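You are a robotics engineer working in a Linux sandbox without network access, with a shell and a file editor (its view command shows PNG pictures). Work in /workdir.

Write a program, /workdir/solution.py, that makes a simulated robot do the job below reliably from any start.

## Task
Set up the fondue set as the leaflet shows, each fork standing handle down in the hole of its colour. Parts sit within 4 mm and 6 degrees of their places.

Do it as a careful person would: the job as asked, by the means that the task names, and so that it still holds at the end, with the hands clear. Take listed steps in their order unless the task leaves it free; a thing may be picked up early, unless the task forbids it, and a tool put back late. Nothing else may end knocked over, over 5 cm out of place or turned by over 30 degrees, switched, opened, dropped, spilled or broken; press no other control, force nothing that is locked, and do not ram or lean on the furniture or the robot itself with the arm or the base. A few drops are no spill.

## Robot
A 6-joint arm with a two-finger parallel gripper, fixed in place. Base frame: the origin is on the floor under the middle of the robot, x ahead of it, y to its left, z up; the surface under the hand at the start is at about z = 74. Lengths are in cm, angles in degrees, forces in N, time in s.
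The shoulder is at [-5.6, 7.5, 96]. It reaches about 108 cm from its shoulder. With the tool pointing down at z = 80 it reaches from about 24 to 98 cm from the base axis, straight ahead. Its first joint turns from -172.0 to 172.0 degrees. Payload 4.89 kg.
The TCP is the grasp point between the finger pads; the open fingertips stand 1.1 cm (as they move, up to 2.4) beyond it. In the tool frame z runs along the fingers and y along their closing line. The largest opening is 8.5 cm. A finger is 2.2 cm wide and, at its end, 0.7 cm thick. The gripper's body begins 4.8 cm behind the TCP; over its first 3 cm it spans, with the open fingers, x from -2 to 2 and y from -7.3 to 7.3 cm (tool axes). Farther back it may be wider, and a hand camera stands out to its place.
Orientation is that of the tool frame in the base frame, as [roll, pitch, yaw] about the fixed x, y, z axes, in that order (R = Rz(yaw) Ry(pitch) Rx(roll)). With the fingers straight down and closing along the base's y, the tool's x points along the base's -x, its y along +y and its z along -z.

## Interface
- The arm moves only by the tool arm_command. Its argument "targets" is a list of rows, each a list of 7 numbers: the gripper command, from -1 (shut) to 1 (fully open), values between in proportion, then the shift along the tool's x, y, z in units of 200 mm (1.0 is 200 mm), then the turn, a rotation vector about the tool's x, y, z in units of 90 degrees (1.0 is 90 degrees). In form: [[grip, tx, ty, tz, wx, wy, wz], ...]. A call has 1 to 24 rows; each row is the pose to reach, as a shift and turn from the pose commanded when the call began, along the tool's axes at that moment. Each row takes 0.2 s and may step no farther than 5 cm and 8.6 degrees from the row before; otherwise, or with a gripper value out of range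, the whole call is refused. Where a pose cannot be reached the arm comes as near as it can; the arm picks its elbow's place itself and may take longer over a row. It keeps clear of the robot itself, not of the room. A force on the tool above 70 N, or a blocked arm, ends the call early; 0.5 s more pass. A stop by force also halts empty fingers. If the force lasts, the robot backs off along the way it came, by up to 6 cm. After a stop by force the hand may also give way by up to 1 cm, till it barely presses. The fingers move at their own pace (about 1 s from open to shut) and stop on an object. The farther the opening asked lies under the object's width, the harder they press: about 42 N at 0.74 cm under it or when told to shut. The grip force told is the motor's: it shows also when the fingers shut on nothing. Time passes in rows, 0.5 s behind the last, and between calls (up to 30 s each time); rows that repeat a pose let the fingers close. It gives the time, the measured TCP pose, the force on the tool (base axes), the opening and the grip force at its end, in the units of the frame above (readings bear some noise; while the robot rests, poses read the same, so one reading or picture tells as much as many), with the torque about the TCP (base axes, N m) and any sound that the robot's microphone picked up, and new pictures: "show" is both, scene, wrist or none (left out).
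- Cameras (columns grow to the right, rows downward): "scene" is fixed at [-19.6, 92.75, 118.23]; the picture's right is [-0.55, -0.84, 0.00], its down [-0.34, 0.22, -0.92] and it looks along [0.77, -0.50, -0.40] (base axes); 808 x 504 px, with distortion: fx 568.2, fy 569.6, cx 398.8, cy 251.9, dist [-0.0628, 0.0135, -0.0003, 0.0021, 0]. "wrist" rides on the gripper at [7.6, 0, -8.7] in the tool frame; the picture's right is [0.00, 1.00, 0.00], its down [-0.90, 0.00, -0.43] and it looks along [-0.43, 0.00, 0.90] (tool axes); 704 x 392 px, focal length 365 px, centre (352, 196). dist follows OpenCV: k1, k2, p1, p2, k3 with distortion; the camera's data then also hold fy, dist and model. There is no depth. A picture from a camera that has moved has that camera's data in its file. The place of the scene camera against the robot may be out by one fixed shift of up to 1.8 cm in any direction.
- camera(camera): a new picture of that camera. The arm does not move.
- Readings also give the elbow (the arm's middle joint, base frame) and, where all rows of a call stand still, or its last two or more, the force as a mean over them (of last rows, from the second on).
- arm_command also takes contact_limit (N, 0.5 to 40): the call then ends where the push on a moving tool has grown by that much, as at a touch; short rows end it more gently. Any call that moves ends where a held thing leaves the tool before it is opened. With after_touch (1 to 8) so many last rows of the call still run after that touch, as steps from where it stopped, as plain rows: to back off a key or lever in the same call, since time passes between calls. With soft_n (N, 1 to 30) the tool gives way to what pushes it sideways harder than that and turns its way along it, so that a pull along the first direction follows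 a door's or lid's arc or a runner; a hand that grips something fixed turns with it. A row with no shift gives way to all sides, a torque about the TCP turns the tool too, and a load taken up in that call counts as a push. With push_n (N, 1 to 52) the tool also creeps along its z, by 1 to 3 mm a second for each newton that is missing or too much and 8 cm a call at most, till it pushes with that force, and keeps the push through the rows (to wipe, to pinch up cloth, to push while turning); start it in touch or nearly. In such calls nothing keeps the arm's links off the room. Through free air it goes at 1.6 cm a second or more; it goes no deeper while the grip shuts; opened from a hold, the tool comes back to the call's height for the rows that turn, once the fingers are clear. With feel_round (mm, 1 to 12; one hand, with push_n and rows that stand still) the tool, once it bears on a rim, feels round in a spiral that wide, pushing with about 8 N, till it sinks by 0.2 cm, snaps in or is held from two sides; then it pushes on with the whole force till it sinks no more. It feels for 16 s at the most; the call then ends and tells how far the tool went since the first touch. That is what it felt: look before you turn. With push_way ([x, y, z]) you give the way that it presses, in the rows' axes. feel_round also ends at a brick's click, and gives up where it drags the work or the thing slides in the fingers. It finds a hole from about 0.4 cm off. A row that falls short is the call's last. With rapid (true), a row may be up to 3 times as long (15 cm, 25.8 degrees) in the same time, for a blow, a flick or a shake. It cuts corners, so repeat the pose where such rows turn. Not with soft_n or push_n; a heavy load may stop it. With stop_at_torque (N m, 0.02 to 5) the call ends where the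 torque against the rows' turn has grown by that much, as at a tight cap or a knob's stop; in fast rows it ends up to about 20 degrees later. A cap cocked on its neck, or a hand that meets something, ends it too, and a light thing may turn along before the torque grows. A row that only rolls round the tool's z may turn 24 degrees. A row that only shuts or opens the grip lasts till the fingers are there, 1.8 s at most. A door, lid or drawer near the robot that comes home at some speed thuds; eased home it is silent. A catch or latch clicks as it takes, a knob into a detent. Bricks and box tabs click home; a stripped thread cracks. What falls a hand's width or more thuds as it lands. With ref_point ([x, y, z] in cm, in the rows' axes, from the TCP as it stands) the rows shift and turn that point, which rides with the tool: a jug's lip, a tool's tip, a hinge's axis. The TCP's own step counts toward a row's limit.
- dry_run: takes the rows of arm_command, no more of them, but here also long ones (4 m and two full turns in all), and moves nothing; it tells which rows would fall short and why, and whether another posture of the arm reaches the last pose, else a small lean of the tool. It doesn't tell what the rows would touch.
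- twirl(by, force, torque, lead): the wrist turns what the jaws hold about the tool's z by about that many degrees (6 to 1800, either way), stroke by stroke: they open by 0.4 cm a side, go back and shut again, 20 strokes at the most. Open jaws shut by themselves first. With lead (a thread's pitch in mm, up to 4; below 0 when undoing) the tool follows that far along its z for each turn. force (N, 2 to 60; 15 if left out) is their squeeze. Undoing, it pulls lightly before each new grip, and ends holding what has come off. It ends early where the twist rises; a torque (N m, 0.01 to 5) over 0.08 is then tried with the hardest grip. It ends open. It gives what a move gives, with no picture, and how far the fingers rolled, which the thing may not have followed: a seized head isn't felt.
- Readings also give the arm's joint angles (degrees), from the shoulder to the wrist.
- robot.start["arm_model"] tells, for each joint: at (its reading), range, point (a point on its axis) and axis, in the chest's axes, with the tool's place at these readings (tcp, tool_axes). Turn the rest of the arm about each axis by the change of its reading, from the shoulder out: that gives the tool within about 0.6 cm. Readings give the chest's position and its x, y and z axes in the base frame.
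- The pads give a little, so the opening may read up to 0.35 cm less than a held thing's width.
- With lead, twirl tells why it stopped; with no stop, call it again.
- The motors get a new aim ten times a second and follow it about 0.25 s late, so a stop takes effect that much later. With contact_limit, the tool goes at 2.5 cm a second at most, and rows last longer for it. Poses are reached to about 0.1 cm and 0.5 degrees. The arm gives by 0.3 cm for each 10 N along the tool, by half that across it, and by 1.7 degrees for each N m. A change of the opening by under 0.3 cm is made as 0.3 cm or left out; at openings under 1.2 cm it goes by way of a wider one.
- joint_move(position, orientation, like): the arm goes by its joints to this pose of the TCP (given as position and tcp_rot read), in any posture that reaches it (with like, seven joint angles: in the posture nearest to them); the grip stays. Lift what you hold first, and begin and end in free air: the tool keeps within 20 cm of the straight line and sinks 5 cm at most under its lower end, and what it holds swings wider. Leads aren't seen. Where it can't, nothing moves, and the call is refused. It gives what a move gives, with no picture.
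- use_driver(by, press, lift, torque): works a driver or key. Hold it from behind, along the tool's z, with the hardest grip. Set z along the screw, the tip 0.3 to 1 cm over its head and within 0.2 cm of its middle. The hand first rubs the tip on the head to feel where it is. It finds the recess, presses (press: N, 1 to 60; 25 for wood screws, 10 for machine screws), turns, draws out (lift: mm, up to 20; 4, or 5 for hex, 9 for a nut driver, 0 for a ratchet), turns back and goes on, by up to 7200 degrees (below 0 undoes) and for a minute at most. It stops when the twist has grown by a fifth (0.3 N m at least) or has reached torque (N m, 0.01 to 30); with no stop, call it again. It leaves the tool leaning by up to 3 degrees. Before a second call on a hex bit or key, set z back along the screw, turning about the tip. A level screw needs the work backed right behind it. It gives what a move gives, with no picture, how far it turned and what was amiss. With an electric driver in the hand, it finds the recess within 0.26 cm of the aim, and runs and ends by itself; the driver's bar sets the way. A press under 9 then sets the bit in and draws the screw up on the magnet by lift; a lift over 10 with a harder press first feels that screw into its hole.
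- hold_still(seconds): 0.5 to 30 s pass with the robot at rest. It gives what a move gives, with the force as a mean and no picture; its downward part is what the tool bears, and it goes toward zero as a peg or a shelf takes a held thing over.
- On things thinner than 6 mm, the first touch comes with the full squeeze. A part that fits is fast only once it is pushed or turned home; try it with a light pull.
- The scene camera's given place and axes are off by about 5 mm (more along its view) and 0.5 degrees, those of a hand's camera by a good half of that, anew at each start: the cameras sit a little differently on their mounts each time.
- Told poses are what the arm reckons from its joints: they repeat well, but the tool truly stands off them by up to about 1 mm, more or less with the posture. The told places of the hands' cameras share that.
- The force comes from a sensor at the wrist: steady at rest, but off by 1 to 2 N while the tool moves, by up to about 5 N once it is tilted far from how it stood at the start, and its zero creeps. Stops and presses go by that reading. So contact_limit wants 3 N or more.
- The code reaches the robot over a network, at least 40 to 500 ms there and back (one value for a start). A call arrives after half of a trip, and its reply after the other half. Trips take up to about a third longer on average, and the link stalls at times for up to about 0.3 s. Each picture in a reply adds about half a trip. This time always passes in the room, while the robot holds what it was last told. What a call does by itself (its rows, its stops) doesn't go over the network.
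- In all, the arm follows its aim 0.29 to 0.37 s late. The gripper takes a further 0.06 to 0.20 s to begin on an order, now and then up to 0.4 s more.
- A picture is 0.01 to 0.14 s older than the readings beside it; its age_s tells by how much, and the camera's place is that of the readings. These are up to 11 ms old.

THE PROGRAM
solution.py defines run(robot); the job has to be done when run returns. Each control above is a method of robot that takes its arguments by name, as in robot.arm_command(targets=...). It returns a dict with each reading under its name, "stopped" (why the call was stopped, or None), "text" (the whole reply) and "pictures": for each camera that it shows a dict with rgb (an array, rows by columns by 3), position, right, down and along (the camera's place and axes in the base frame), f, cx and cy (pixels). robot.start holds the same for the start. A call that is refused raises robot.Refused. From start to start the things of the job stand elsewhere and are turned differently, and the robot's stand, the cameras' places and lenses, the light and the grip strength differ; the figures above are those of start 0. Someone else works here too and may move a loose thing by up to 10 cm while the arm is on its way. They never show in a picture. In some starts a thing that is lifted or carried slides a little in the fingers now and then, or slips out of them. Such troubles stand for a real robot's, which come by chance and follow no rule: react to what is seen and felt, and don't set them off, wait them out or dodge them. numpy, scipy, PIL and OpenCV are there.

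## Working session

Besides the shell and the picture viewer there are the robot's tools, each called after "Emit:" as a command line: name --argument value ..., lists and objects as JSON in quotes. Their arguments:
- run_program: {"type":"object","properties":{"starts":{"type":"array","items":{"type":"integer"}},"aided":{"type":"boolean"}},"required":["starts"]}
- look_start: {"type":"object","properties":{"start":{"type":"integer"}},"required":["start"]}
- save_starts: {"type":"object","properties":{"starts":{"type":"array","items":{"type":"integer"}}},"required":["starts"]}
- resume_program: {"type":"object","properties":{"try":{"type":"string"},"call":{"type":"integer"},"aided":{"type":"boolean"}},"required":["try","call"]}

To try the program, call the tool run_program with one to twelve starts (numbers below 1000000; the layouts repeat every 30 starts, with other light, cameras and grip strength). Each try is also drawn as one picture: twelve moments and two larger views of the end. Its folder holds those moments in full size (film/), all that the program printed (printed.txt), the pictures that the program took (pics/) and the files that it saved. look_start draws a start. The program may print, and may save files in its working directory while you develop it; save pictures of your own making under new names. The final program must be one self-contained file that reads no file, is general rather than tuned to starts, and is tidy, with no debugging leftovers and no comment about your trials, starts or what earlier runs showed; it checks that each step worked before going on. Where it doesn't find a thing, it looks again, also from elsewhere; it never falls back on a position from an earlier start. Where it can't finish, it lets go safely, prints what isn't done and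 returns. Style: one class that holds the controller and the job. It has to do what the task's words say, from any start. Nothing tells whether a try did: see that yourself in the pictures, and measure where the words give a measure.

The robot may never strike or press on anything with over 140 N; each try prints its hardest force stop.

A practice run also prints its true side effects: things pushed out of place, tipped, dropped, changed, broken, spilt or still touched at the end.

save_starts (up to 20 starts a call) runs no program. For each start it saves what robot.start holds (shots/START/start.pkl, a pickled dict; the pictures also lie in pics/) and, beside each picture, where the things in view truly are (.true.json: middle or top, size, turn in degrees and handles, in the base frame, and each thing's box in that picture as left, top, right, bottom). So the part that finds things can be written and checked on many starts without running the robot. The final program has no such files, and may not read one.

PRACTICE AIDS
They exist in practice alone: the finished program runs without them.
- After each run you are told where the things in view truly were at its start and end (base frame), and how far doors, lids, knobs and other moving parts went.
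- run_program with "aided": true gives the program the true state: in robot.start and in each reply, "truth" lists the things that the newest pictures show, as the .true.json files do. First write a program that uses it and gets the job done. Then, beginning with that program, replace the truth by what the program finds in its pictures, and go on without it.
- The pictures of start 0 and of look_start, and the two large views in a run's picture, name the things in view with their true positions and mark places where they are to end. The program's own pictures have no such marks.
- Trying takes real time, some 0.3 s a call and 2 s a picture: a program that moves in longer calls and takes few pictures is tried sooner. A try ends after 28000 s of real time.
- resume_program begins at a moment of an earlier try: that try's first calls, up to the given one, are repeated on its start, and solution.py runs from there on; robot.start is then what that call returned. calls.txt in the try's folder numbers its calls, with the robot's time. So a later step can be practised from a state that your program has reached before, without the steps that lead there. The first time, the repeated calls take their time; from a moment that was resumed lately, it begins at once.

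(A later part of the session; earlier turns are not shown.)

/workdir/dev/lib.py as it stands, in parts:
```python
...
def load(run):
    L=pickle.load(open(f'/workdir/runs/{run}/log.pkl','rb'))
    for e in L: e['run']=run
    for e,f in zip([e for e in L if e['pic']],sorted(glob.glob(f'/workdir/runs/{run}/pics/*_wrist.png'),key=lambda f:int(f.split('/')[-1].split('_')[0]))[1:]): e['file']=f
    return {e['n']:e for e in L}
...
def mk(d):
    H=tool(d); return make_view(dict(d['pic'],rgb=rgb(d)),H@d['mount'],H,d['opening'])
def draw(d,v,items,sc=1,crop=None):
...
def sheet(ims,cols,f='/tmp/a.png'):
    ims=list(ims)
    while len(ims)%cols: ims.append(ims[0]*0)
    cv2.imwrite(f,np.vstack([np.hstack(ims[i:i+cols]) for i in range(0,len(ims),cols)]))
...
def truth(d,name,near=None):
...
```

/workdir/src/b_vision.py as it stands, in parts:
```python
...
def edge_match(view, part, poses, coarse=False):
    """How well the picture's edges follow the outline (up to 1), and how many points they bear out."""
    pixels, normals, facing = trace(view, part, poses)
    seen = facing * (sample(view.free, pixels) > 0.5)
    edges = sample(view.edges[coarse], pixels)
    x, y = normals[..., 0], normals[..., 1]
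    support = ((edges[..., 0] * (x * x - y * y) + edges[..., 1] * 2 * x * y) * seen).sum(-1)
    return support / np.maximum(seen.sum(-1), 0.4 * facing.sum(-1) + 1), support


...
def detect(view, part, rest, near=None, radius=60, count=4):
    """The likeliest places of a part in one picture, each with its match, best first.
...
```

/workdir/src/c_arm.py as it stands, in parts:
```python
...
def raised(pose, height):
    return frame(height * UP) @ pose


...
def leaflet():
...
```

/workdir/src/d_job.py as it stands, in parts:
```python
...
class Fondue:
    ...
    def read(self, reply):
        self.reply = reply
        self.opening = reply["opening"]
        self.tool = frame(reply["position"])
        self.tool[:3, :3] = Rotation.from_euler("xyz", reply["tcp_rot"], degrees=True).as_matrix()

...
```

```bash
        """Goes through the goals in straight lines. Returns False if the move was cut short."""
        if opening is not None:
            self.asked = opening
        corners = [self.tool, *goals]
        path = sum((line(a, b, stride) for a, b in zip(corners, goals)), []) + corners[-1:] * rest
        while path:
            rows, path = inverse(self.tool) @ path[:24], path[24:]
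            turns = Rotation.from_matrix(rows[:, :3, :3]).as_rotvec(degrees=True)
            targets = np.c_[np.full(len(rows), 2 * self.asked / WIDEST - 1), rows[:, :3, 3] / 20, turns / 90]
            if show and not path:
                options["show"] = "wrist"
            self.read(self.robot.arm_command(targets=targets.tolist(), **options))
            stopped = self.reply["stopped"] or ""
            if self.held and ("left the tool" in stopped or self.opening < self.held.width - 0.35):
                self.held.pose, self.held = self.tool @ self.hold, None
                raise Setback("it slipped out of the fingers")
            if stopped or "out of reach" in self.reply["text"]:
                return False
        return True

    def over(self, tool):
        """The pose above this one, upright enough and high enough to travel from."""
        yaw, tilt, _ = hand_angles(tool)
        return hand((*tool[:2, 3], max(tool[2, 3], self.table + 24)), yaw, max(tilt, -20))

    def travel(self, goal, **options):
        """Goes to the goal over the tops of all things."""
        if not self.move(self.over(self.tool), self.over(goal), goal, **options):
            raise Setback("the arm was stopped on its way")

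    def carry(self, goal, **options):
        """Turns the held part and takes it to the goal, no higher than the things on the way ask for."""
        turned = goal.copy()
        turned[:3, 3] = self.tool[:3, 3]
        path = [self.tool] + line(self.tool, turned, 2) + line(turned, goal, 2)
        body = np.r_[hand_body(self.opening), apply(self.hold, self.held.body)]
        posts = self.posts(self.held) + [(0, 0, np.inf, self.board[2, 3] - 0.7)]
        heights = []
        for tool in path:
            beside, above = distances(apply(tool, body), posts)
            heights.append(tool[2, 3] + 1.5 - above[beside < 1.5].min())
        heights[-1] = max(heights[-1], goal[2, 3])
        index = np.arange(len(path))
        heights = (heights - 2 * np.maximum(abs(index[:, None] - index) - 2, 0)).max(1)
        path = [raised(tool, height - tool[2, 3]) for tool, height in zip(path, heights)]
        if not self.move(*path, goal, stride=3, **options):
            raise Setback("the arm was stopped on its way")

    def settle(self, goal):
        """Goes to a pose close by as exactly as the arm can."""
        for _ in range(4):
            self.move(goal, stride=2, rest=1)
            if np.linalg.norm((self.tool - goal)[:3] @ (0, 0, 5, 1)) < 0.05:
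                break

    def posts(self, but):
        """The things that stand up, each as (x, y, radius, top)."""
        return self.rack + [(*part.pose[:2, 3], part.radius, part.pose[2, 3] + part.height) for part in self.steps
                            if part is not but and part.pose is not None and lean(part.pose) < 45]

    def awkwardness(self, tool, opening, yaw, posts):
        """Grows as a tool pose turns from this yaw, strains the arm or comes near the posts."""
        room = np.maximum(*distances(apply(tool, hand_body(opening)), posts)).min(initial=1.5)
        return abs(wrap(hand_angles(tool)[0] - yaw)) + 200 * strain(backed(tool, 3)) + 100 * (1.5 - room)

    # ------------------------------------------------------------ looking

    def look(self):
        """The picture that the last move ended with, else a new one."""
        if "wrist" not in self.reply.get("pictures", {}):
            self.move(rest=1, show=True)
        return make_view(self.reply["pictures"]["wrist"], self.tool @ self.mount, self.tool, self.opening)

    def gaze(self, point, distance, turn=0, tilt=0):
        """Looks at a point from this far; turn is the yaw away from the arm's own direction."""
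        eye = self.mount[:3, 3] + distance * np.array([-0.29, 0, 0.957])
        tool = within_reach(hand(point, bearing(point) + turn, tilt) @ frame(-eye))
        if len(self.posts(self.held)):
            beside, above = distances(apply(tool, hand_body(WIDEST)), self.posts(self.held))
            tool = raised(tool, 2 - above[beside < 2].min(initial=2))
        self.travel(tool, opening=None if self.held else WIDEST, rest=1, show=True)
        return self.look()

    def stations(self):
        """Points to look at, from the likeliest on, that together cover all the table within reach."""
        if self.board is None:
            scene = self.robot.start["pictures"]["scene"]
            eye, along = np.array(scene["position"]), np.array(scene["along"])
            centre = bearing(eye + along * (self.table - eye[2]) / along[2])
        else:
            centre = bearing(self.board[:2, 3])
        for turn, radius in ((25, 72), (-25, 72), (0, 62), (30, 55), (-30, 55), (20, 85), (-20, 85),
                             (60, 65), (-60, 65), (0, 42), (95, 65), (-95, 65)):
            yield radius * heading(wrap(centre + turn)) + self.table * UP

    def find_board(self):
        """Finds the board: first where it last stood, then anywhere."""
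        known = [] if self.board is None else [(apply(self.board, (8, 0, 0))[0], turn) for turn in (0, -50, 50)]
        for point, turn in known + [(point, 0) for point in self.stations()]:
            if self.track_board(self.gaze(point, 40, turn, -10)):
                return
        raise Setback("the board is not to be seen")

    def track_board(self, view):
        """Brings the board's pose up to date if this picture shows it."""
        if self.board is not None:
            pose = search([view], BOARD, self.board, np.array([0.1, 0.1, 0.05, 0.02, 0.02, 0.2]))
            if edge_match(view, BOARD, pose)[1] > 24:
                self.board = pose
                return True
        for merit, pose in detect(view, BOARD_MARKS, frame((self.table + BOARD_THICKNESS) * UP))[:1]:
            if merit > 0.55:
                for part in self.steps:
                    if part.done:
                        part.pose = pose @ inverse(self.board) @ part.pose
                self.board = pose
                return True
        return False

    def calibrate(self):
        """Finds how the camera truly sits on the hand, and the board, from views at several angles."""
        views, poses = [], []
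        for distance, turn, tilt in ((38, 0, -5), (25, 0, 22), (30, -75, -25), (24, 0, -18), (30, 75, -25),
                                     (28, 75, 10), (28, -75, 10)):
            view = self.gaze(apply(self.board, (4, 0, 0))[0], distance, turn, tilt)
            pose = search([view], BOARD, self.board, np.array([0.6, 0.6, 0.4, 0.3, 0.3, 1.5]))
            if match(view, BOARD, pose) > 0.6:
                views.append(view)
                poses.append(pose)
        if len(views) < 5:
            raise Setback("the board was lost from sight")
        spread = np.array([1, 1, 1, 0.03, 0.03, 3, 0.3, 0.3, 0.3, 0.5, 0.5, 0.5])
        board = frame(poses[0][:3, 3], bearing(poses[0][:2, 0]) * UP)
        edges = [nearest_edges(view, BOARD, pose, 1.5) for view, pose in zip(views, poses)]

        def errors(x):
            for view in views:
                view.camera = view.tool @ nudge(self.mount, (x * spread)[6:])
            pose = nudge(board, (x * spread)[:6])
            return np.r_[np.concatenate([misfit(v, BOARD, pose, e) for v, e in zip(views, edges)]) / 2, x]

        solved = least_squares(errors, np.zeros(12))
        if np.median(abs(solved.fun)) > 0.5:
            raise Setback("the views of the board disagree")
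        self.board = nudge(board, (solved.x * spread)[:6])
        self.mount = nudge(self.mount, (solved.x * spread)[6:])
        self.table = self.board[2, 3] - BOARD_THICKNESS

    def is_vacant(self, part, pose):
        """Whether no other part is known to be at this place."""
        return all(np.linalg.norm(middle(part, pose) - middle(other, other.pose)) > 0.8
                   for other in self.steps if other is not part and other.pose is not None)

    def spot(self, view, part, near=None):
        """Where this picture shows the part waiting, if anywhere."""
        rest = raised(part.rest, self.table + TRAY_FLOOR)
        for merit, pose in detect(view, part.waiting, rest, near, 60 if near is None else 14, count=6):
            if merit > 0.6 and self.is_vacant(part, pose):
                return pose
        return None

    def survey(self):
        """Looks over the table till all parts have been seen."""
        for point in self.stations():
            view = self.gaze(point, 44, 0, -8)
            for part in self.steps:
                if part.pose is None:
                    part.pose = self.spot(view, part)
            if all(part.pose is not None for part in self.steps):
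                break
        legs = [part for part in self.steps if part.free is LEG and part.pose is not None]
        for part, pose in zip(legs, sorted((leg.pose for leg in legs), key=lambda pose: gap(pose, self.board))):
            part.pose = pose
            self.rack.append((*pose[:2, 3], 2.5, self.table + 2))

    def guesses(self, view, part, near=None):
        """What in this picture might be the part, as it waits or fallen: each as match, shape and pose."""
        fallen = raised(LYING, part.radius) if part.rod else frame()
        forms = ((part.waiting, raised(part.rest, self.table + TRAY_FLOOR)),
                 (part.free, raised(fallen, self.table + BOARD_THICKNESS / 2)))
        return [(merit, form, pose) for form, rest in forms
                for merit, pose in detect(view, form, rest, near, 60 if near is None else 16, count=3)]

    def hunt(self, part, point):
        """Looks from three sides for a part that may lie anyhow; returns its shape and the pictures."""
        views = [self.gaze((*point[:2], self.table + 2), 30, turn) for turn in (-60, 0, 60)]
        found = [(0.45, None, None)]
        for view in views:
            for _, form, pose in self.guesses(view, part, point):
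                axes = frame(middle(part, pose))
                ray = unit(view.camera[:3, 3] - axes[:3, 3])
                axes = axes @ frame(turn=np.degrees(np.arccos(ray[2])) * unit(np.cross(UP, ray)))
                pose = search(views, form, pose, np.array([0.25, 0.25, 1.3, 8, 8, 3]), axes, effort=2)
                if self.is_vacant(part, pose):
                    found.append((np.median([match(other, form, pose) for other in views]), form, pose))
        _, form, pose = max(found, key=lambda entry: entry[0])
        if form is None:
            return None
        part.pose = pose
        return form, [view for view in views if match(view, form, pose) > 0.35]

    def leads(self, part):
        """Points where a part may be: where it was last, then whatever looks like it anywhere."""
        if part.pose is not None:
            yield middle(part, part.pose)
        for station in self.stations():
            for merit, _, pose in self.guesses(self.gaze(station, 44, 0, -8), part):
                if merit > 0.55 and self.is_vacant(part, pose):
                    yield middle(part, pose)

    def sight(self, part):
        """Finds the part from close by; returns its shape and the pictures that show it."""
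        if part.pose is not None and not part.astray:
            point = middle(part, part.pose)
            view = self.gaze(point, 22 + part.radius, -45)
            pose = self.spot(view, part, point)
            if pose is not None:
                part.pose = pose
                return part.waiting, [view]
        part.astray, visited = True, []
        for point in self.leads(part):
            if all(np.linalg.norm(point - other) > 6 for other in visited):
                visited.append(point)
                found = self.hunt(part, point)
                if found:
                    return found
        raise Setback("it is not to be seen")

    # ------------------------------------------------------------ taking and placing

    def grip_for(self, part):
        """The best grip on the part as it lies, in its own axes."""
        if part.rod and lean(part.pose) > 15:
            part.pose = unrolled(part.pose)
        rim = [(x, y, 0) for x in np.arange(-8, 15) for y in np.arange(-7.5, 8) if abs(x - 3) > 10 or abs(y) > 7]
        posts = self.posts(part) + [(x, y, 1, z) for x, y, z in apply(self.board, rim)]
        choices = []
        for handicap, grip in part.grips:
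            tool = part.pose @ grip
            if lean(tool @ DOWN) < 55:
                handicap += 3 * abs(hand_angles(tool)[2]) + 300 * sum(
                    gap(tool, bad) < 0.7 and abs(tool[:3, 1] @ bad[:3, 1]) > 0.8 for bad in part.bad_grips)
                choices.append((handicap + self.awkwardness(tool, part.open, bearing(tool[:2, 3]), posts), grip))
        if not choices:
            raise Setback("it lies so that it can't be gripped")
        return min(choices, key=lambda choice: choice[0])[1]

    def pick(self, part):
        """Takes the part and lifts it."""
        form, views = self.sight(part)
        grip = self.grip_for(part)
        self.travel(backed(part.pose @ grip, 6), opening=part.open, rest=1, show=True)
        views.append(self.look())
        spread = np.array([0.2, 0.2, 0.1, 0.3, 0.3, 1.5])
        part.pose = search(views, form, part.pose, spread, frame(middle(part, part.pose)))
        if match(views[-1], form, part.pose) < 0.35:
            raise Setback("it is no longer where it was seen")
        tool = part.pose @ grip
        self.move(backed(tool, 6), backed(tool, 5.5))
        if self.move(tool, stride=0.3, contact_limit=7):
            self.settle(tool)
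        elif np.linalg.norm((self.tool - tool)[:3, 3]) < (1.2 if part.rod else 0.5):
            self.move(backed(self.tool, 0.15), rest=1)
        else:
            part.bad_grips.append(tool)
            raise Setback("the fingers met something")
        self.move(opening=part.squeeze, rest=5)
        if abs(self.opening - part.width) > 0.25:
            part.bad_grips.append(tool)
            raise Setback("the fingers did not close on it")
        hold = inverse(self.tool) @ part.pose
        pinch = apply(hold @ grip, PINCH * UP)[0]
        square = np.degrees(np.cross(hold[:3, 2], unit(hold[:3, 2] * (1, 0, 1))))
        self.held, self.hold = part, frame(pinch * (1, 0, 1), square) @ frame(-pinch) @ hold
        self.move(raised(self.tool, 3), stride=1)

    def gauge(self, view, foot=None):
        """Brings the part's pose in the hand up to date; foot is its height where a touch has told it."""
        part = self.held
        pose = view.tool @ self.hold
        spread = np.array([0.25, 0.03, 0.35, 0.3, 1.5, 0.5 if part.rod else 1.5])
        if foot is not None:
            pose = raised(pose, foot - pose[2, 3])
            spread[2] = 0.02
        axes = frame(apply(view.tool, PINCH * UP)[0], hand_angles(view.tool)[0] * UP)
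        pose = search([view], part.free, pose, spread, axes)
        if edge_match(view, part.free, pose)[0] > 0.3:
            self.hold = inverse(view.tool) @ pose

    def seat_for(self, part):
        """The part's place on the board, turned as suits the hand."""
        slanted = lean(self.hold @ DOWN) > 45
        yaw = bearing(self.board[:2, 0 if slanted else 1])
        seats = [part.seat @ frame(turn=turn * UP) for turn in part.turns]
        return min(seats, key=lambda seat: self.awkwardness(self.aim(seat, 0), part.open, yaw, self.posts(part)))

    def aim(self, seat, height):
        """The tool pose that holds the part this high over its seat."""
        return raised(self.board @ seat, height) @ inverse(self.hold)

    def approach(self, part):
        """Carries the part to where the camera sees the board just ahead of it; returns its seat."""
        for _ in range(3):
            seat, before = self.seat_for(part), self.board
            tool = self.aim(seat, part.entry + 2.5)
            self.carry(within_reach(frame(tool[:3, 2] * (-8, -8, 0)) @ tool), rest=1, show=True)
            view = self.look()
            self.gauge(view)
            if not self.track_board(view):
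                self.find_board()
            if gap(before, self.board) < 1:
                return seat
        raise Setback("the board does not stay in its place")

    def insert(self, part, seat):
        """Lowers the part onto its seat by touch; after a miss it looks again and feels round."""
        offsets = [(0, 0)] * 3 + [(radius, yaw) for radius in (0.15, 0.3) for yaw in range(0, 360, int(9 / radius))]
        self.carry(self.aim(seat, part.entry + 1.6), rest=1, show=True)
        self.gauge(self.look())
        level = (self.board @ seat)[2, 3]
        for radius, yaw in offsets:
            self.settle(self.aim(frame(radius * heading(yaw)) @ seat, part.entry + 0.4))
            self.move(raised(self.tool, -part.entry - 1.2), stride=0.15, contact_limit=7, show=True)
            view = self.look()
            if not part.rod:
                self.gauge(view)
            short = (self.tool @ self.hold)[2, 3] - level
            if short < (1.0 if part.rod else 0.3):
                return
            if part.rod:
                self.gauge(view, level + part.entry)
            self.move(raised(self.tool, part.entry + 0.4 - min(short, part.entry)), stride=0.5)
        raise Setback("it does not go into its place")

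    def release(self, opening):
        """Lets go and draws the hand back along the fingers."""
        if self.held:
            self.held.pose, self.held = self.tool @ self.hold, None
        self.move(opening=opening, rest=4)
        self.move(backed(self.tool, 6), stride=2)

    def put_back(self, part):
        """Sets the held part down where it was taken from."""
        self.carry(raised(part.pose, 3) @ inverse(self.hold))
        self.move(raised(self.tool, -4), stride=0.15, contact_limit=6)

    def is_seated(self, part):
        """Whether a picture shows the part in its place."""
        for turn in (0, -60, 60):
            view = self.gaze(middle(part, self.board @ part.seat), 28, turn)
            self.track_board(view)
            goal = self.board @ part.seat
            axes = frame(middle(part, goal))
            pose = search([view], part.seated, goal, np.array([0.15, 0.15, 0.08, 1, 1, 2]), axes)
            turned = abs(bearing((inverse(goal) @ pose)[:2, 0])) if part.seated.period else 0
            if (match(view, part.seated, pose) > 0.45 and max(lean(pose), turned) < 4.5
                    and np.linalg.norm(middle(part, pose) - axes[:3, 3]) < 0.3):
                part.pose = pose
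                return True
        return False

    # ------------------------------------------------------------ the job

    def put(self, part):
        """Does one step of the leaflet."""
        if part.astray and part.pose is not None and gap(part.pose, self.board @ part.seat) < 2:
            if self.is_seated(part):
                return
        self.pick(part)
        self.insert(part, self.approach(part))
        self.release(part.width + 1.4)
        if not self.is_seated(part):
            raise Setback("it does not sit in its place")

    def recover(self, part):
        """Frees the hand after a setback."""
        part.astray = True
        if self.held:
            with suppress(Setback):
                self.put_back(part)
        self.release(max(self.asked, part.open))

    def prepare(self):
        """Finds the board and the parts. Returns whether the board was found."""
        for _ in range(3):
            try:
                self.find_board()
                self.calibrate()
                self.survey()
                return True
            except Setback as setback:
                print(setback)
        return False

    def accomplish(self, part):
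        """Tries a step till it is done, six times at the most."""
        for _ in range(6):
            try:
                self.put(part)
                part.done = True
                break
            except Setback as setback:
                print(f"{part.name}: {setback}")
                self.recover(part)
        return part.done

    def work(self):
        if self.prepare():
            for part in self.steps:
                if not self.accomplish(part):
                    break
        self.move(self.over(self.tool))
        left = [part.name for part in self.steps if not part.done]
        print("Not done: " + ", ".join(left) if left else "The fondue set is set up.")


def run(robot):
    Fondue(robot).work()
E
sed -i 's/^from types import SimpleNamespace/from contextlib import suppress\nfrom types import SimpleNamespace/' src/a_head.py
cat > dev/tail.py <<'E'


# ---- development wrapper
import pickle, sys, time, traceback, zlib
np.set_printoptions(precision=2, suppress=True, linewidth=220)
OUT = open('out.txt', 'w'); LOG = []; CUR = ['']; FF = [None]
DROPS = @DROPS@
def P(*a): print(*a, file=OUT, flush=True)
def stack():
    f = sys._getframe(); names = []
    while f:
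        if f.f_code.co_name in Fondue.__dict__ and 'self' in f.f_locals: names.append(f.f_code.co_name)
        f = f.f_back
    return '>'.join(n for n in names[::-1][1:] if n not in ('accomplish', 'put', 'move'))
class Spy:
    def __init__(s, r):
        s.r = r; s.start = r.start; s.Refused = r.Refused; s.n = 0; s.F = None; s.drop = None; s.dropped = set()
        s.rng = np.random.default_rng(zlib.crc32(np.array(r.start['pictures']['wrist']['position']).tobytes()) + @SEED@)
    def __getattr__(s, name):
        def call(**k):
            F = s.F; where = stack(); fake = False
            if s.drop is not None and F.held:
                rows = k['targets']
                if s.drop < len(rows):
                    rows = [list(r) for r in rows[:s.drop + 3]]
                    while len(rows) < s.drop + 3: rows.append(list(rows[-1]))
                    for r in rows[s.drop:]: r[0] = 2 * (F.held.width + 0.8) / 8.5 - 1
                    k['targets'] = rows; fake = True; s.drop = None
                else: s.drop -= len(rows)
            d = getattr(s.r, name)(**k); s.n += 1
            if fake: d = dict(d, stopped='TEST DROP the held thing left the tool')
            e = {a: b for a, b in d.items() if a not in ('pictures', 'text')}
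            e.update(n=s.n, where=where, mount=F.mount, board=F.board, hold=F.hold, held=F.held.name if F.held else None, cur=CUR[0],
                     poses={p.name: p.pose for p in F.steps}, pic={a: b for a, b in d.get('pictures', {}).get('wrist', {}).items() if a != 'rgb'})
            LOG.append(e)
            if d['stopped'] or 'out of reach' in d['text']: P('  #%d STOP' % s.n, where, (d['stopped'] or 'REACH')[:50], np.array(d['position']), 'F', d['force'], 'op', d['opening'])
            return d
        return call
def tru(F, part):
    nm = {'ring': 'pot ring', 'pot': 'fondue pot'}.get(part.name, 'stand leg' if 'leg' in part.name else part.name.replace(' fork', ' fondue fork'))
    return [t for t in F.reply.get('truth', []) if t['name'] == nm]
def cmp(F, part, pose):
    ts = tru(F, part)
    if not ts or pose is None: return ''
    c = apply(pose, (-2.4 if part.name == 'pot' else 0, 0, part.height / 2))[0]; t = min(ts, key=lambda t: np.linalg.norm(c - t['centre']))
    return 'err %s lean %.1f/%s yaw %.1f/%s' % (c - t['centre'], lean(pose), t['tilt'], bearing(pose[:2, 0]) if lean(pose) < 45 else bearing(-pose[:2, 2]), t['yaw'])
_search = search
def search(views, part, pose, spread, axes=None, **k):
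    t = time.process_time(); r = _search(views, part, pose, spread, axes, **k); A = pose if axes is None else axes; D = inverse(A) @ r @ inverse(pose) @ A; F = FF[0]
    p = [s for s in F.steps if s.name == CUR[0]]
    P('  #%d' % F.robot.n, stack(), 'BOARD' if part is BOARD else '', 'm', np.array([match(v, part, r) for v in views]), 'e %.2f %.0f' % edge_match(views[-1], part, r), 'd', D[:3, 3], Rotation.from_matrix(D[:3, :3]).as_rotvec(degrees=True).round(1), cmp(F, p[0], r) if p and part is not BOARD else '')
    return r
_detect = detect
def detect(view, part, rest, *a, **k):
    t = time.process_time(); r = _detect(view, part, rest, *a, **k); F = FF[0]
    P('  #%d' % F.robot.n, stack(), 'detect', ([s.name for s in F.steps if part is s.waiting or part is s.free] + ['other'])[0], ' '.join('%.2f%s' % (m, p[:2, 3].round(1)) for m, p in r[:4]), '%.1fs' % (time.process_time() - t)); return r
def hook(name, after=None, before=None):
    f = getattr(Fondue, name)
    def g(self, *a, **k):
        if before: before(self, *a)
        r = f(self, *a, **k)
        if after: after(self, r, *a)
        return r
    setattr(Fondue, name, g)
def b_put(F, part): CUR[0] = part.name; P('==', part.name, 't', F.reply['time'], '#', F.robot.n)
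hook('put', before=b_put)
hook('calibrate', after=lambda F, r: P('CAL', F.board[:3, 3], bearing(F.board[:2, 0]), F.mount[:3, 3], [(np.array(t['centre']) - 3 * heading(t['yaw']), t['yaw']) for t in F.reply.get('truth', []) if 'board' in t['name']]))
def b_rel(F, *a):
    if F.held: pose = F.tool @ F.hold; P('  #%d release' % F.robot.n, 'in board', (inverse(F.board) @ pose)[:3, 3] - F.held.seat[:3, 3], 'lean %.1f' % lean(pose), 'tool', hand_angles(F.tool), 'turn %.0f' % wrap(hand_angles(F.tool)[0] - bearing(F.board[:2, 0])), 'F', F.reply['force'])
hook('release', before=b_rel)
def a_hunt(F, r, part, point): P('HUNT', part.name, 'found' if r else 'NONE', cmp(F, part, part.pose) if r else '', 'truth', [(t['centre'], t['tilt'], t['yaw']) for t in tru(F, part)], 'in board', (inverse(F.board) @ part.pose)[:3, 3] if r else '')
hook('hunt', after=a_hunt)
def b_move(F, *goals):
    s = F.robot
    if F.held and stack().endswith('approach>carry') and any(d in F.held.name for d in DROPS) and F.held.name not in s.dropped:
        s.dropped.add(F.held.name); s.drop = int(s.rng.integers(len(goals))); P('DROP planned at', s.drop, 'of', len(goals))
hook('move', before=b_move)
def init(s, *a): P('SETBACK', CUR[0], '#%d' % FF[0].robot.n, stack(), *a); Exception.__init__(s, *a)
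Setback.__init__ = init
if DROPS:
    _acc = Fondue.accomplish
    Fondue.accomplish = lambda F, part: _acc(F, part) or 'fork' in part.name
def run(robot):
    spy = Spy(robot); F = Fondue(spy); spy.F = F; FF[0] = F
    try: F.work()
    except BaseException: P(traceback.format_exc()); raise
    finally:
        P('END t', F.reply['time'], 'calls', spy.n, 'cpu', time.process_time()); pickle.dump(LOG, open('log.pkl', 'wb'))
E
cat > dev/build.sh <<'E'
cd /workdir; cat src/a_head.py src/b_vision.py src/c_arm.py src/d_job.py > solution.py
[ "$1" = final ] || sed "s/@DROPS@/\"$1\".split()/; s/@SEED@/${2:-0}/" dev/tail.py >> solution.py; python -c "import solution"
E
sh dev/build.sh; python - <<'E'
exec(open('dev/lib.py').read())
L=load('010_start5'); S=leaflet()
for n in (9,10):
    v=mk(L[n])
    for p in S:
        t=time.time(); r=detect(v,p.waiting,raised(p.rest,74.4)); print(n,p.name,[(round(m,2),q[:2,3].round(1)) for m,q in r],round(time.time()-t,1))
    t=time.time(); r=detect(v,LEG,raised(LYING,76)); print([(round(m,2),q[:2,3].round(1)) for m,q in r],round(time.time()-t,1))
E
```

```text
# ---------------------------------------------------------------- pictures

def colour_maps(lab):
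    """For each colour name, how well (0 to 1) each pixel shows it."""
    light, chroma = lab[...,
9 candle cup [(0.62, array([ 6.1, 65.2]))] 0.1
9 tea light [(0.97, array([14.1, 59.4])), (0.37, array([ 1.7, 64.6])), (0.32, array([16.3, 85.3])), (0.31, array([63.1, 82.9]))] 0.2
9 leg 1 [(0.72, array([ 9.8, 72.3])), (0.71, array([14.7, 68.8])), (0.62, array([19.6, 65.3])), (0.43, array([52.8, 67.9]))] 0.4
9 leg 2 [(0.72, array([ 9.8, 72.3])), (0.71, array([14.7, 68.8])), (0.62, array([19.6, 65.3])), (0.43, array([52.8, 67.9]))] 0.4
9 leg 3 [(0.72, array([ 9.8, 72.3])), (0.71, array([14.7, 68.8])), (0.62, array([19.6, 65.3])), (0.43, array([52.8, 67.9]))] 0.4
9 ring [(0.81, array([20.5, 76.9])), (0.15, array([19.5, 75.7])), (0.11, array([22.7, 75.6]))] 0.4
9 pot [(0.3, array([57.9, 77.1])), (0.28, array([55.7, 78.9])), (0.22, array([56.2, 64.5])), (0.21, array([57.8, 65.5]))] 0.3
9 blue fork [] 0.0
9 yellow fork [(0.12, array([ 2.8, 70.1])), (0.07, array([-0. , 65.5]))] 0.1
9 red fork [(0.18, array([61.3, 69.9])), (0.18, array([50.1, 74.8])), (0.18, array([53.8, 72.4])), (0.14, array([51.7, 72.6]))] 0.2
[(0.59, array([54.8, 84.6])), (0.55, array([50.5, 67.5])), (0.54, array([56.6, 85.9])), (0.48, array([49.3, 68.8]))] 8.0
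10 candle cup [] 0.0
10 tea light [(0.38, array([69.7, 78.8])), (0.29, array([62.2, 61.8])), (0.27, array([76.5, 30. ])), (0.24, array([57.7, 65.3]))] 0.2
10 leg 1 [(0.5, array([54.1, 69.2])), (0.49, array([70.3, 72.4])), (0.47, array([63.9, 24.9])), (0.45, array([65.8, 32.7]))] 0.4
10 leg 2 [(0.5, array([54.1, 69.2])), (0.49, array([70.3, 72.4])), (0.47, array([63.9, 24.9])), (0.45, array([65.8, 32.7]))] 0.4
10 leg 3 [(0.5, array([54.1, 69.2])), (0.49, array([70.3, 72.4])), (0.47, array([63.9, 24.9])), (0.45, array([65.8, 32.7]))] 0.4
10 ring [] 0.2
10 pot [(0.94, array([67.3, 28.3])), (0.47, array([67.4, 29.9])), (0.44, array([69. , 29.1])), (0.43, array([67.9, 26.8]))] 0.3
10 blue fork [] 0.0
10 yellow fork [(0.89, array([58. , 20.4])), (0.89, array([51. , 24.3])), (0.56, array([49.7, 25.1])), (0.42, array([52.2, 23.6]))] 0.2
10 red fork [(0.28, array([56.6, 35.4])), (0.27, array([63.6, 31.5])), (0.24, array([55.8, 33.7])), (0.2, array([58.1, 33.1]))] 0.2
[(0.54, array([62. , 59.1])), (0.54, array([53.6, 64.9])), (0.49, array([51.6, 67.2])), (0.48, array([54.1, 70.5]))] 7.8
```

```bash
cd /workdir && python - <<'E'
exec(open('dev/lib.py').read())
L=load('010_start5'); S=leaflet()
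d=L[10]; v=mk(d); p=S[8]
r=detect(v,p.waiting,raised(p.rest,74.4))
sheet([draw(d,v,[(p.free,r[0][1],(0,255,0)),(p.free,r[1][1],(255,0,0))],1.5)],1)
print(truth(d,'yellow fork'))
E
```

```text
[[-0.   -0.47  0.88 50.92]
 [ 0.   -0.88 -0.47 24.11]
 [ 1.    0.    0.   76.  ]
 [ 0.    0.    0.    1.  ]]
```

View /tmp/a.png

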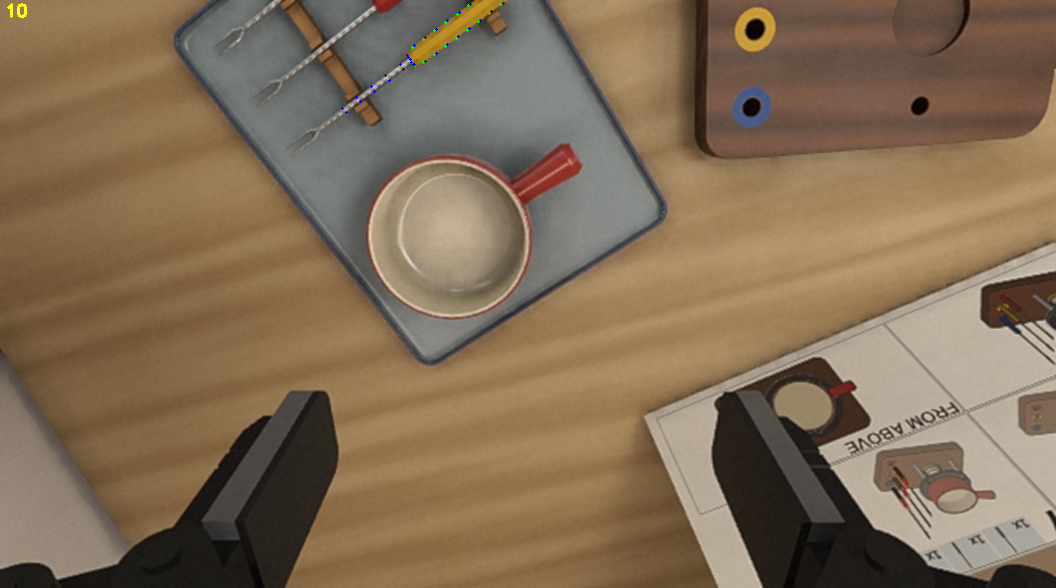

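```bash
cd /workdir && python - <<'E'
s=open('src/b_vision.py').read()
s=s.replace("support / np.maximum(seen.sum(-1), 0.4 * facing.sum(-1) + 1), support","support / (0.7 * seen + 0.3 * facing + 1e-3).sum(-1), support")
open('src/b_vision.py','w').write(s)
E
sh dev/build.sh
```

```text
(no output)
```

Emit:
run_program --starts '[16,6,8]' --aided true

```text
start 16: the program ran to its end; ended at 1088 s after 253 calls; force stops 0; side effects: none; picture: runs/011_start16/film.png
truly, at the start (base frame, cm): fondue board middle [49.5, 48.2, 75.4], turned -26.0 degrees; stand leg middle [19.0, 71.8, 79.4], turned -37.0 degrees; stand leg middle [23.8, 68.2, 79.4], turned -37.0 degrees; stand leg middle [28.7, 64.6, 79.4], turned -37.0 degrees; candle cup middle [15.1, 64.7, 75.2], turned -37.0 degrees; tea light middle [23.1, 58.8, 75.2], turned -37.0 degrees; pot ring middle [29.8, 76.2, 75.7], turned -37.0 degrees; fondue pot middle [71.8, 28.3, 77.6], turned -37.0 degrees; red fondue fork middle [62.2, 16.1, 76.0], turned 145.0 degrees; yellow fondue fork middle [64.6, 19.3, 76.0], turned 145.0 degrees; blue fondue fork middle [59.9, 12.9, 76.0], turned 145.0 degrees; burner tray middle [25.0, 69.8, 75.0], turned -37.0 degrees; fondue set leaflet middle [69.9, 71.4, 87.3], turned -44.0 degrees
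truly, at the end (base frame, cm): fondue board middle [50.8, 48.9, 75.4], turned -30.0 degrees; stand leg middle [51.0, 55.4, 79.6], turned -37.0 degrees; stand leg middle [50.9, 45.4, 79.6], turned -47.0 degrees; stand leg middle [33.8, 53.0, 75.2], turned 71.0 degrees; tea light middle [48.1, 50.4, 77.9], turned -53.0 degrees; pot ring middle [48.3, 50.4, 82.5], turned -36.0 degrees; fondue pot middle [71.8, 28.3, 77.6], turned -37.0 degrees; red fondue fork middle [62.2, 16.1, 76.0], turned 145.0 degrees; yellow fondue fork middle [64.6, 19.3, 76.0], turned 145.0 degrees; blue fondue fork middle [59.9, 12.9, 76.0], turned 145.0 degrees
leg 1: it slipped out of the fingers
leg 3: it is no longer where it was seen
leg 3: it is no longer where it was seen
ring: it does not sit in its place
ring: the arm was stopped on its way
ring: the arm was stopped on its way
ring: the arm was stopped on its way
ring: the arm was stopped on its way
ring: the arm was stopped on its way
Not done: ring, pot, blue fork, yellow fork, red fork

start 6: the program ran to its end; ended at 1425 s after 600 calls; force stops 0; side effects: none; picture: runs/011_start6/film.png
truly, at the start (base frame, cm): fondue board middle [62.6, 47.4, 75.4], turned -31.0 degrees; stand leg middle [33.9, 71.2, 79.4], turned -48.0 degrees; stand leg middle [37.9, 66.7, 79.4], turned -48.0 degrees; stand leg middle [41.9, 62.3, 79.4], turned -48.0 degrees; candle cup middle [28.6, 65.2, 75.2], turned -48.0 degrees; tea light middle [35.2, 57.7, 75.2], turned -48.0 degrees; pot ring middle [45.3, 73.4, 75.7], turned -48.0 degrees; fondue pot middle [85.3, 29.2, 77.6], turned -42.0 degrees; red fondue fork middle [74.8, 17.8, 76.0], turned 140.0 degrees; yellow fondue fork middle [77.5, 20.8, 76.0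], turned 140.0 degrees; blue fondue fork middle [72.2, 14.8, 76.0], turned 140.0 degrees; burner tray middle [39.4, 68.1, 75.0], turned -48.0 degrees
truly, at the end (base frame, cm): fondue board middle [62.5, 48.1, 75.4], turned -29.0 degrees; stand leg middle [62.9, 44.6, 79.6], turned -32.0 degrees; stand leg middle [62.7, 54.6, 79.6], turned -77.0 degrees; stand leg middle [54.0, 49.4, 79.6], turned -92.0 degrees; candle cup middle [59.8, 49.4, 77.0], turned -48.0 degrees; tea light middle [59.8, 49.4, 77.9], turned -45.0 degrees; pot ring middle [59.9, 49.5, 83.8], turned -29.0 degrees; fondue pot middle [57.7, 50.7, 86.6], turned -29.0 degrees; red fondue fork middle [75.8, 34.2, 76.3], turned -29.0 degrees; yellow fondue fork middle [76.1, 37.3, 76.3], turned -29.0 degrees; blue fondue fork middle [72.6, 48.2, 84.2], turned 106.0 degrees; pot tray middle [80.6, 24.0, 75.1], turned -42.0 degrees; fondue set leaflet middle [84.4, 68.5, 87.3], turned -49.0 degrees
blue fork: it does not go into its place
yellow fork: it does not go into its place
yellow fork: the arm was stopped on its way
red fork: it does not go into its place
red fork: the arm was stopped on its way
red fork: the arm was stopped on its way
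red fork: the arm was stopped on its way
red fork: the arm was stopped on its way
red fork: the arm was stopped on its way
Not done: red fork

start 8: the program ran to its end; ended at 1234 s after 649 calls; force stops 0; side effects: none; picture: runs/011_start8/film.png
truly, at the start (base frame, cm): fondue board middle [55.6, 47.0, 75.4], turned -16.0 degrees; stand leg middle [24.5, 72.3, 79.4], turned -39.0 degrees; stand leg middle [29.2, 68.6, 79.4], turned -39.0 degrees; stand leg middle [33.9, 64.8, 79.4], turned -39.0 degrees; candle cup middle [20.3, 65.5, 75.2], turned -39.0 degrees; tea light middle [28.1, 59.2, 75.2], turned -39.0 degrees; pot ring middle [35.5, 76.4, 75.7], turned -39.0 degrees; fondue pot middle [83.1, 28.8, 77.6], turned -48.0 degrees; red fondue fork middle [71.4, 18.6, 76.0], turned 134.0 degrees; yellow fondue fork middle [74.4, 21.3, 76.0], turned 134.0 degrees; blue fondue fork middle [68.4, 16.0, 76.0], turned 134.0 degrees; burner tray middle [30.5, 70.1, 75.0], turned -39.0 degrees
truly, at the end (base frame, cm): fondue board middle [55.6, 47.0, 75.4], turned -16.0 degrees; stand leg middle [56.8, 43.6, 79.6], turned -25.0 degrees; stand leg middle [54.3, 53.4, 79.6], turned -55.0 degrees; stand leg middle [47.1, 46.4, 79.6], turned -71.0 degrees; candle cup middle [52.8, 47.8, 77.0], turned -40.0 degrees; tea light middle [52.7, 47.8, 77.9], turned -24.0 degrees; pot ring middle [52.8, 47.9, 83.8], turned -16.0 degrees; fondue pot middle [50.5, 48.4, 86.6], turned -16.0 degrees; red fondue fork middle [70.9, 37.2, 76.4], turned 73.0 degrees; yellow fondue fork middle [71.4, 40.5, 76.4], turned -16.0 degrees; blue fondue fork middle [73.4, 44.8, 76.4], turned -16.0 degrees; pot tray middle [77.8, 24.2, 75.1],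 turned -48.0 degrees; fondue set leaflet middle [77.5, 72.9, 87.3], turned -49.0 degrees
blue fork: it does not go into its place
blue fork: the arm was stopped on its way
blue fork: the arm was stopped on its way
blue fork: the arm was stopped on its way
blue fork: the arm was stopped on its way
yellow fork: it does not go into its place
red fork: it does not go into its place
red fork: the arm was stopped on its way
red fork: it does not go into its place
The fondue set is set up.
```

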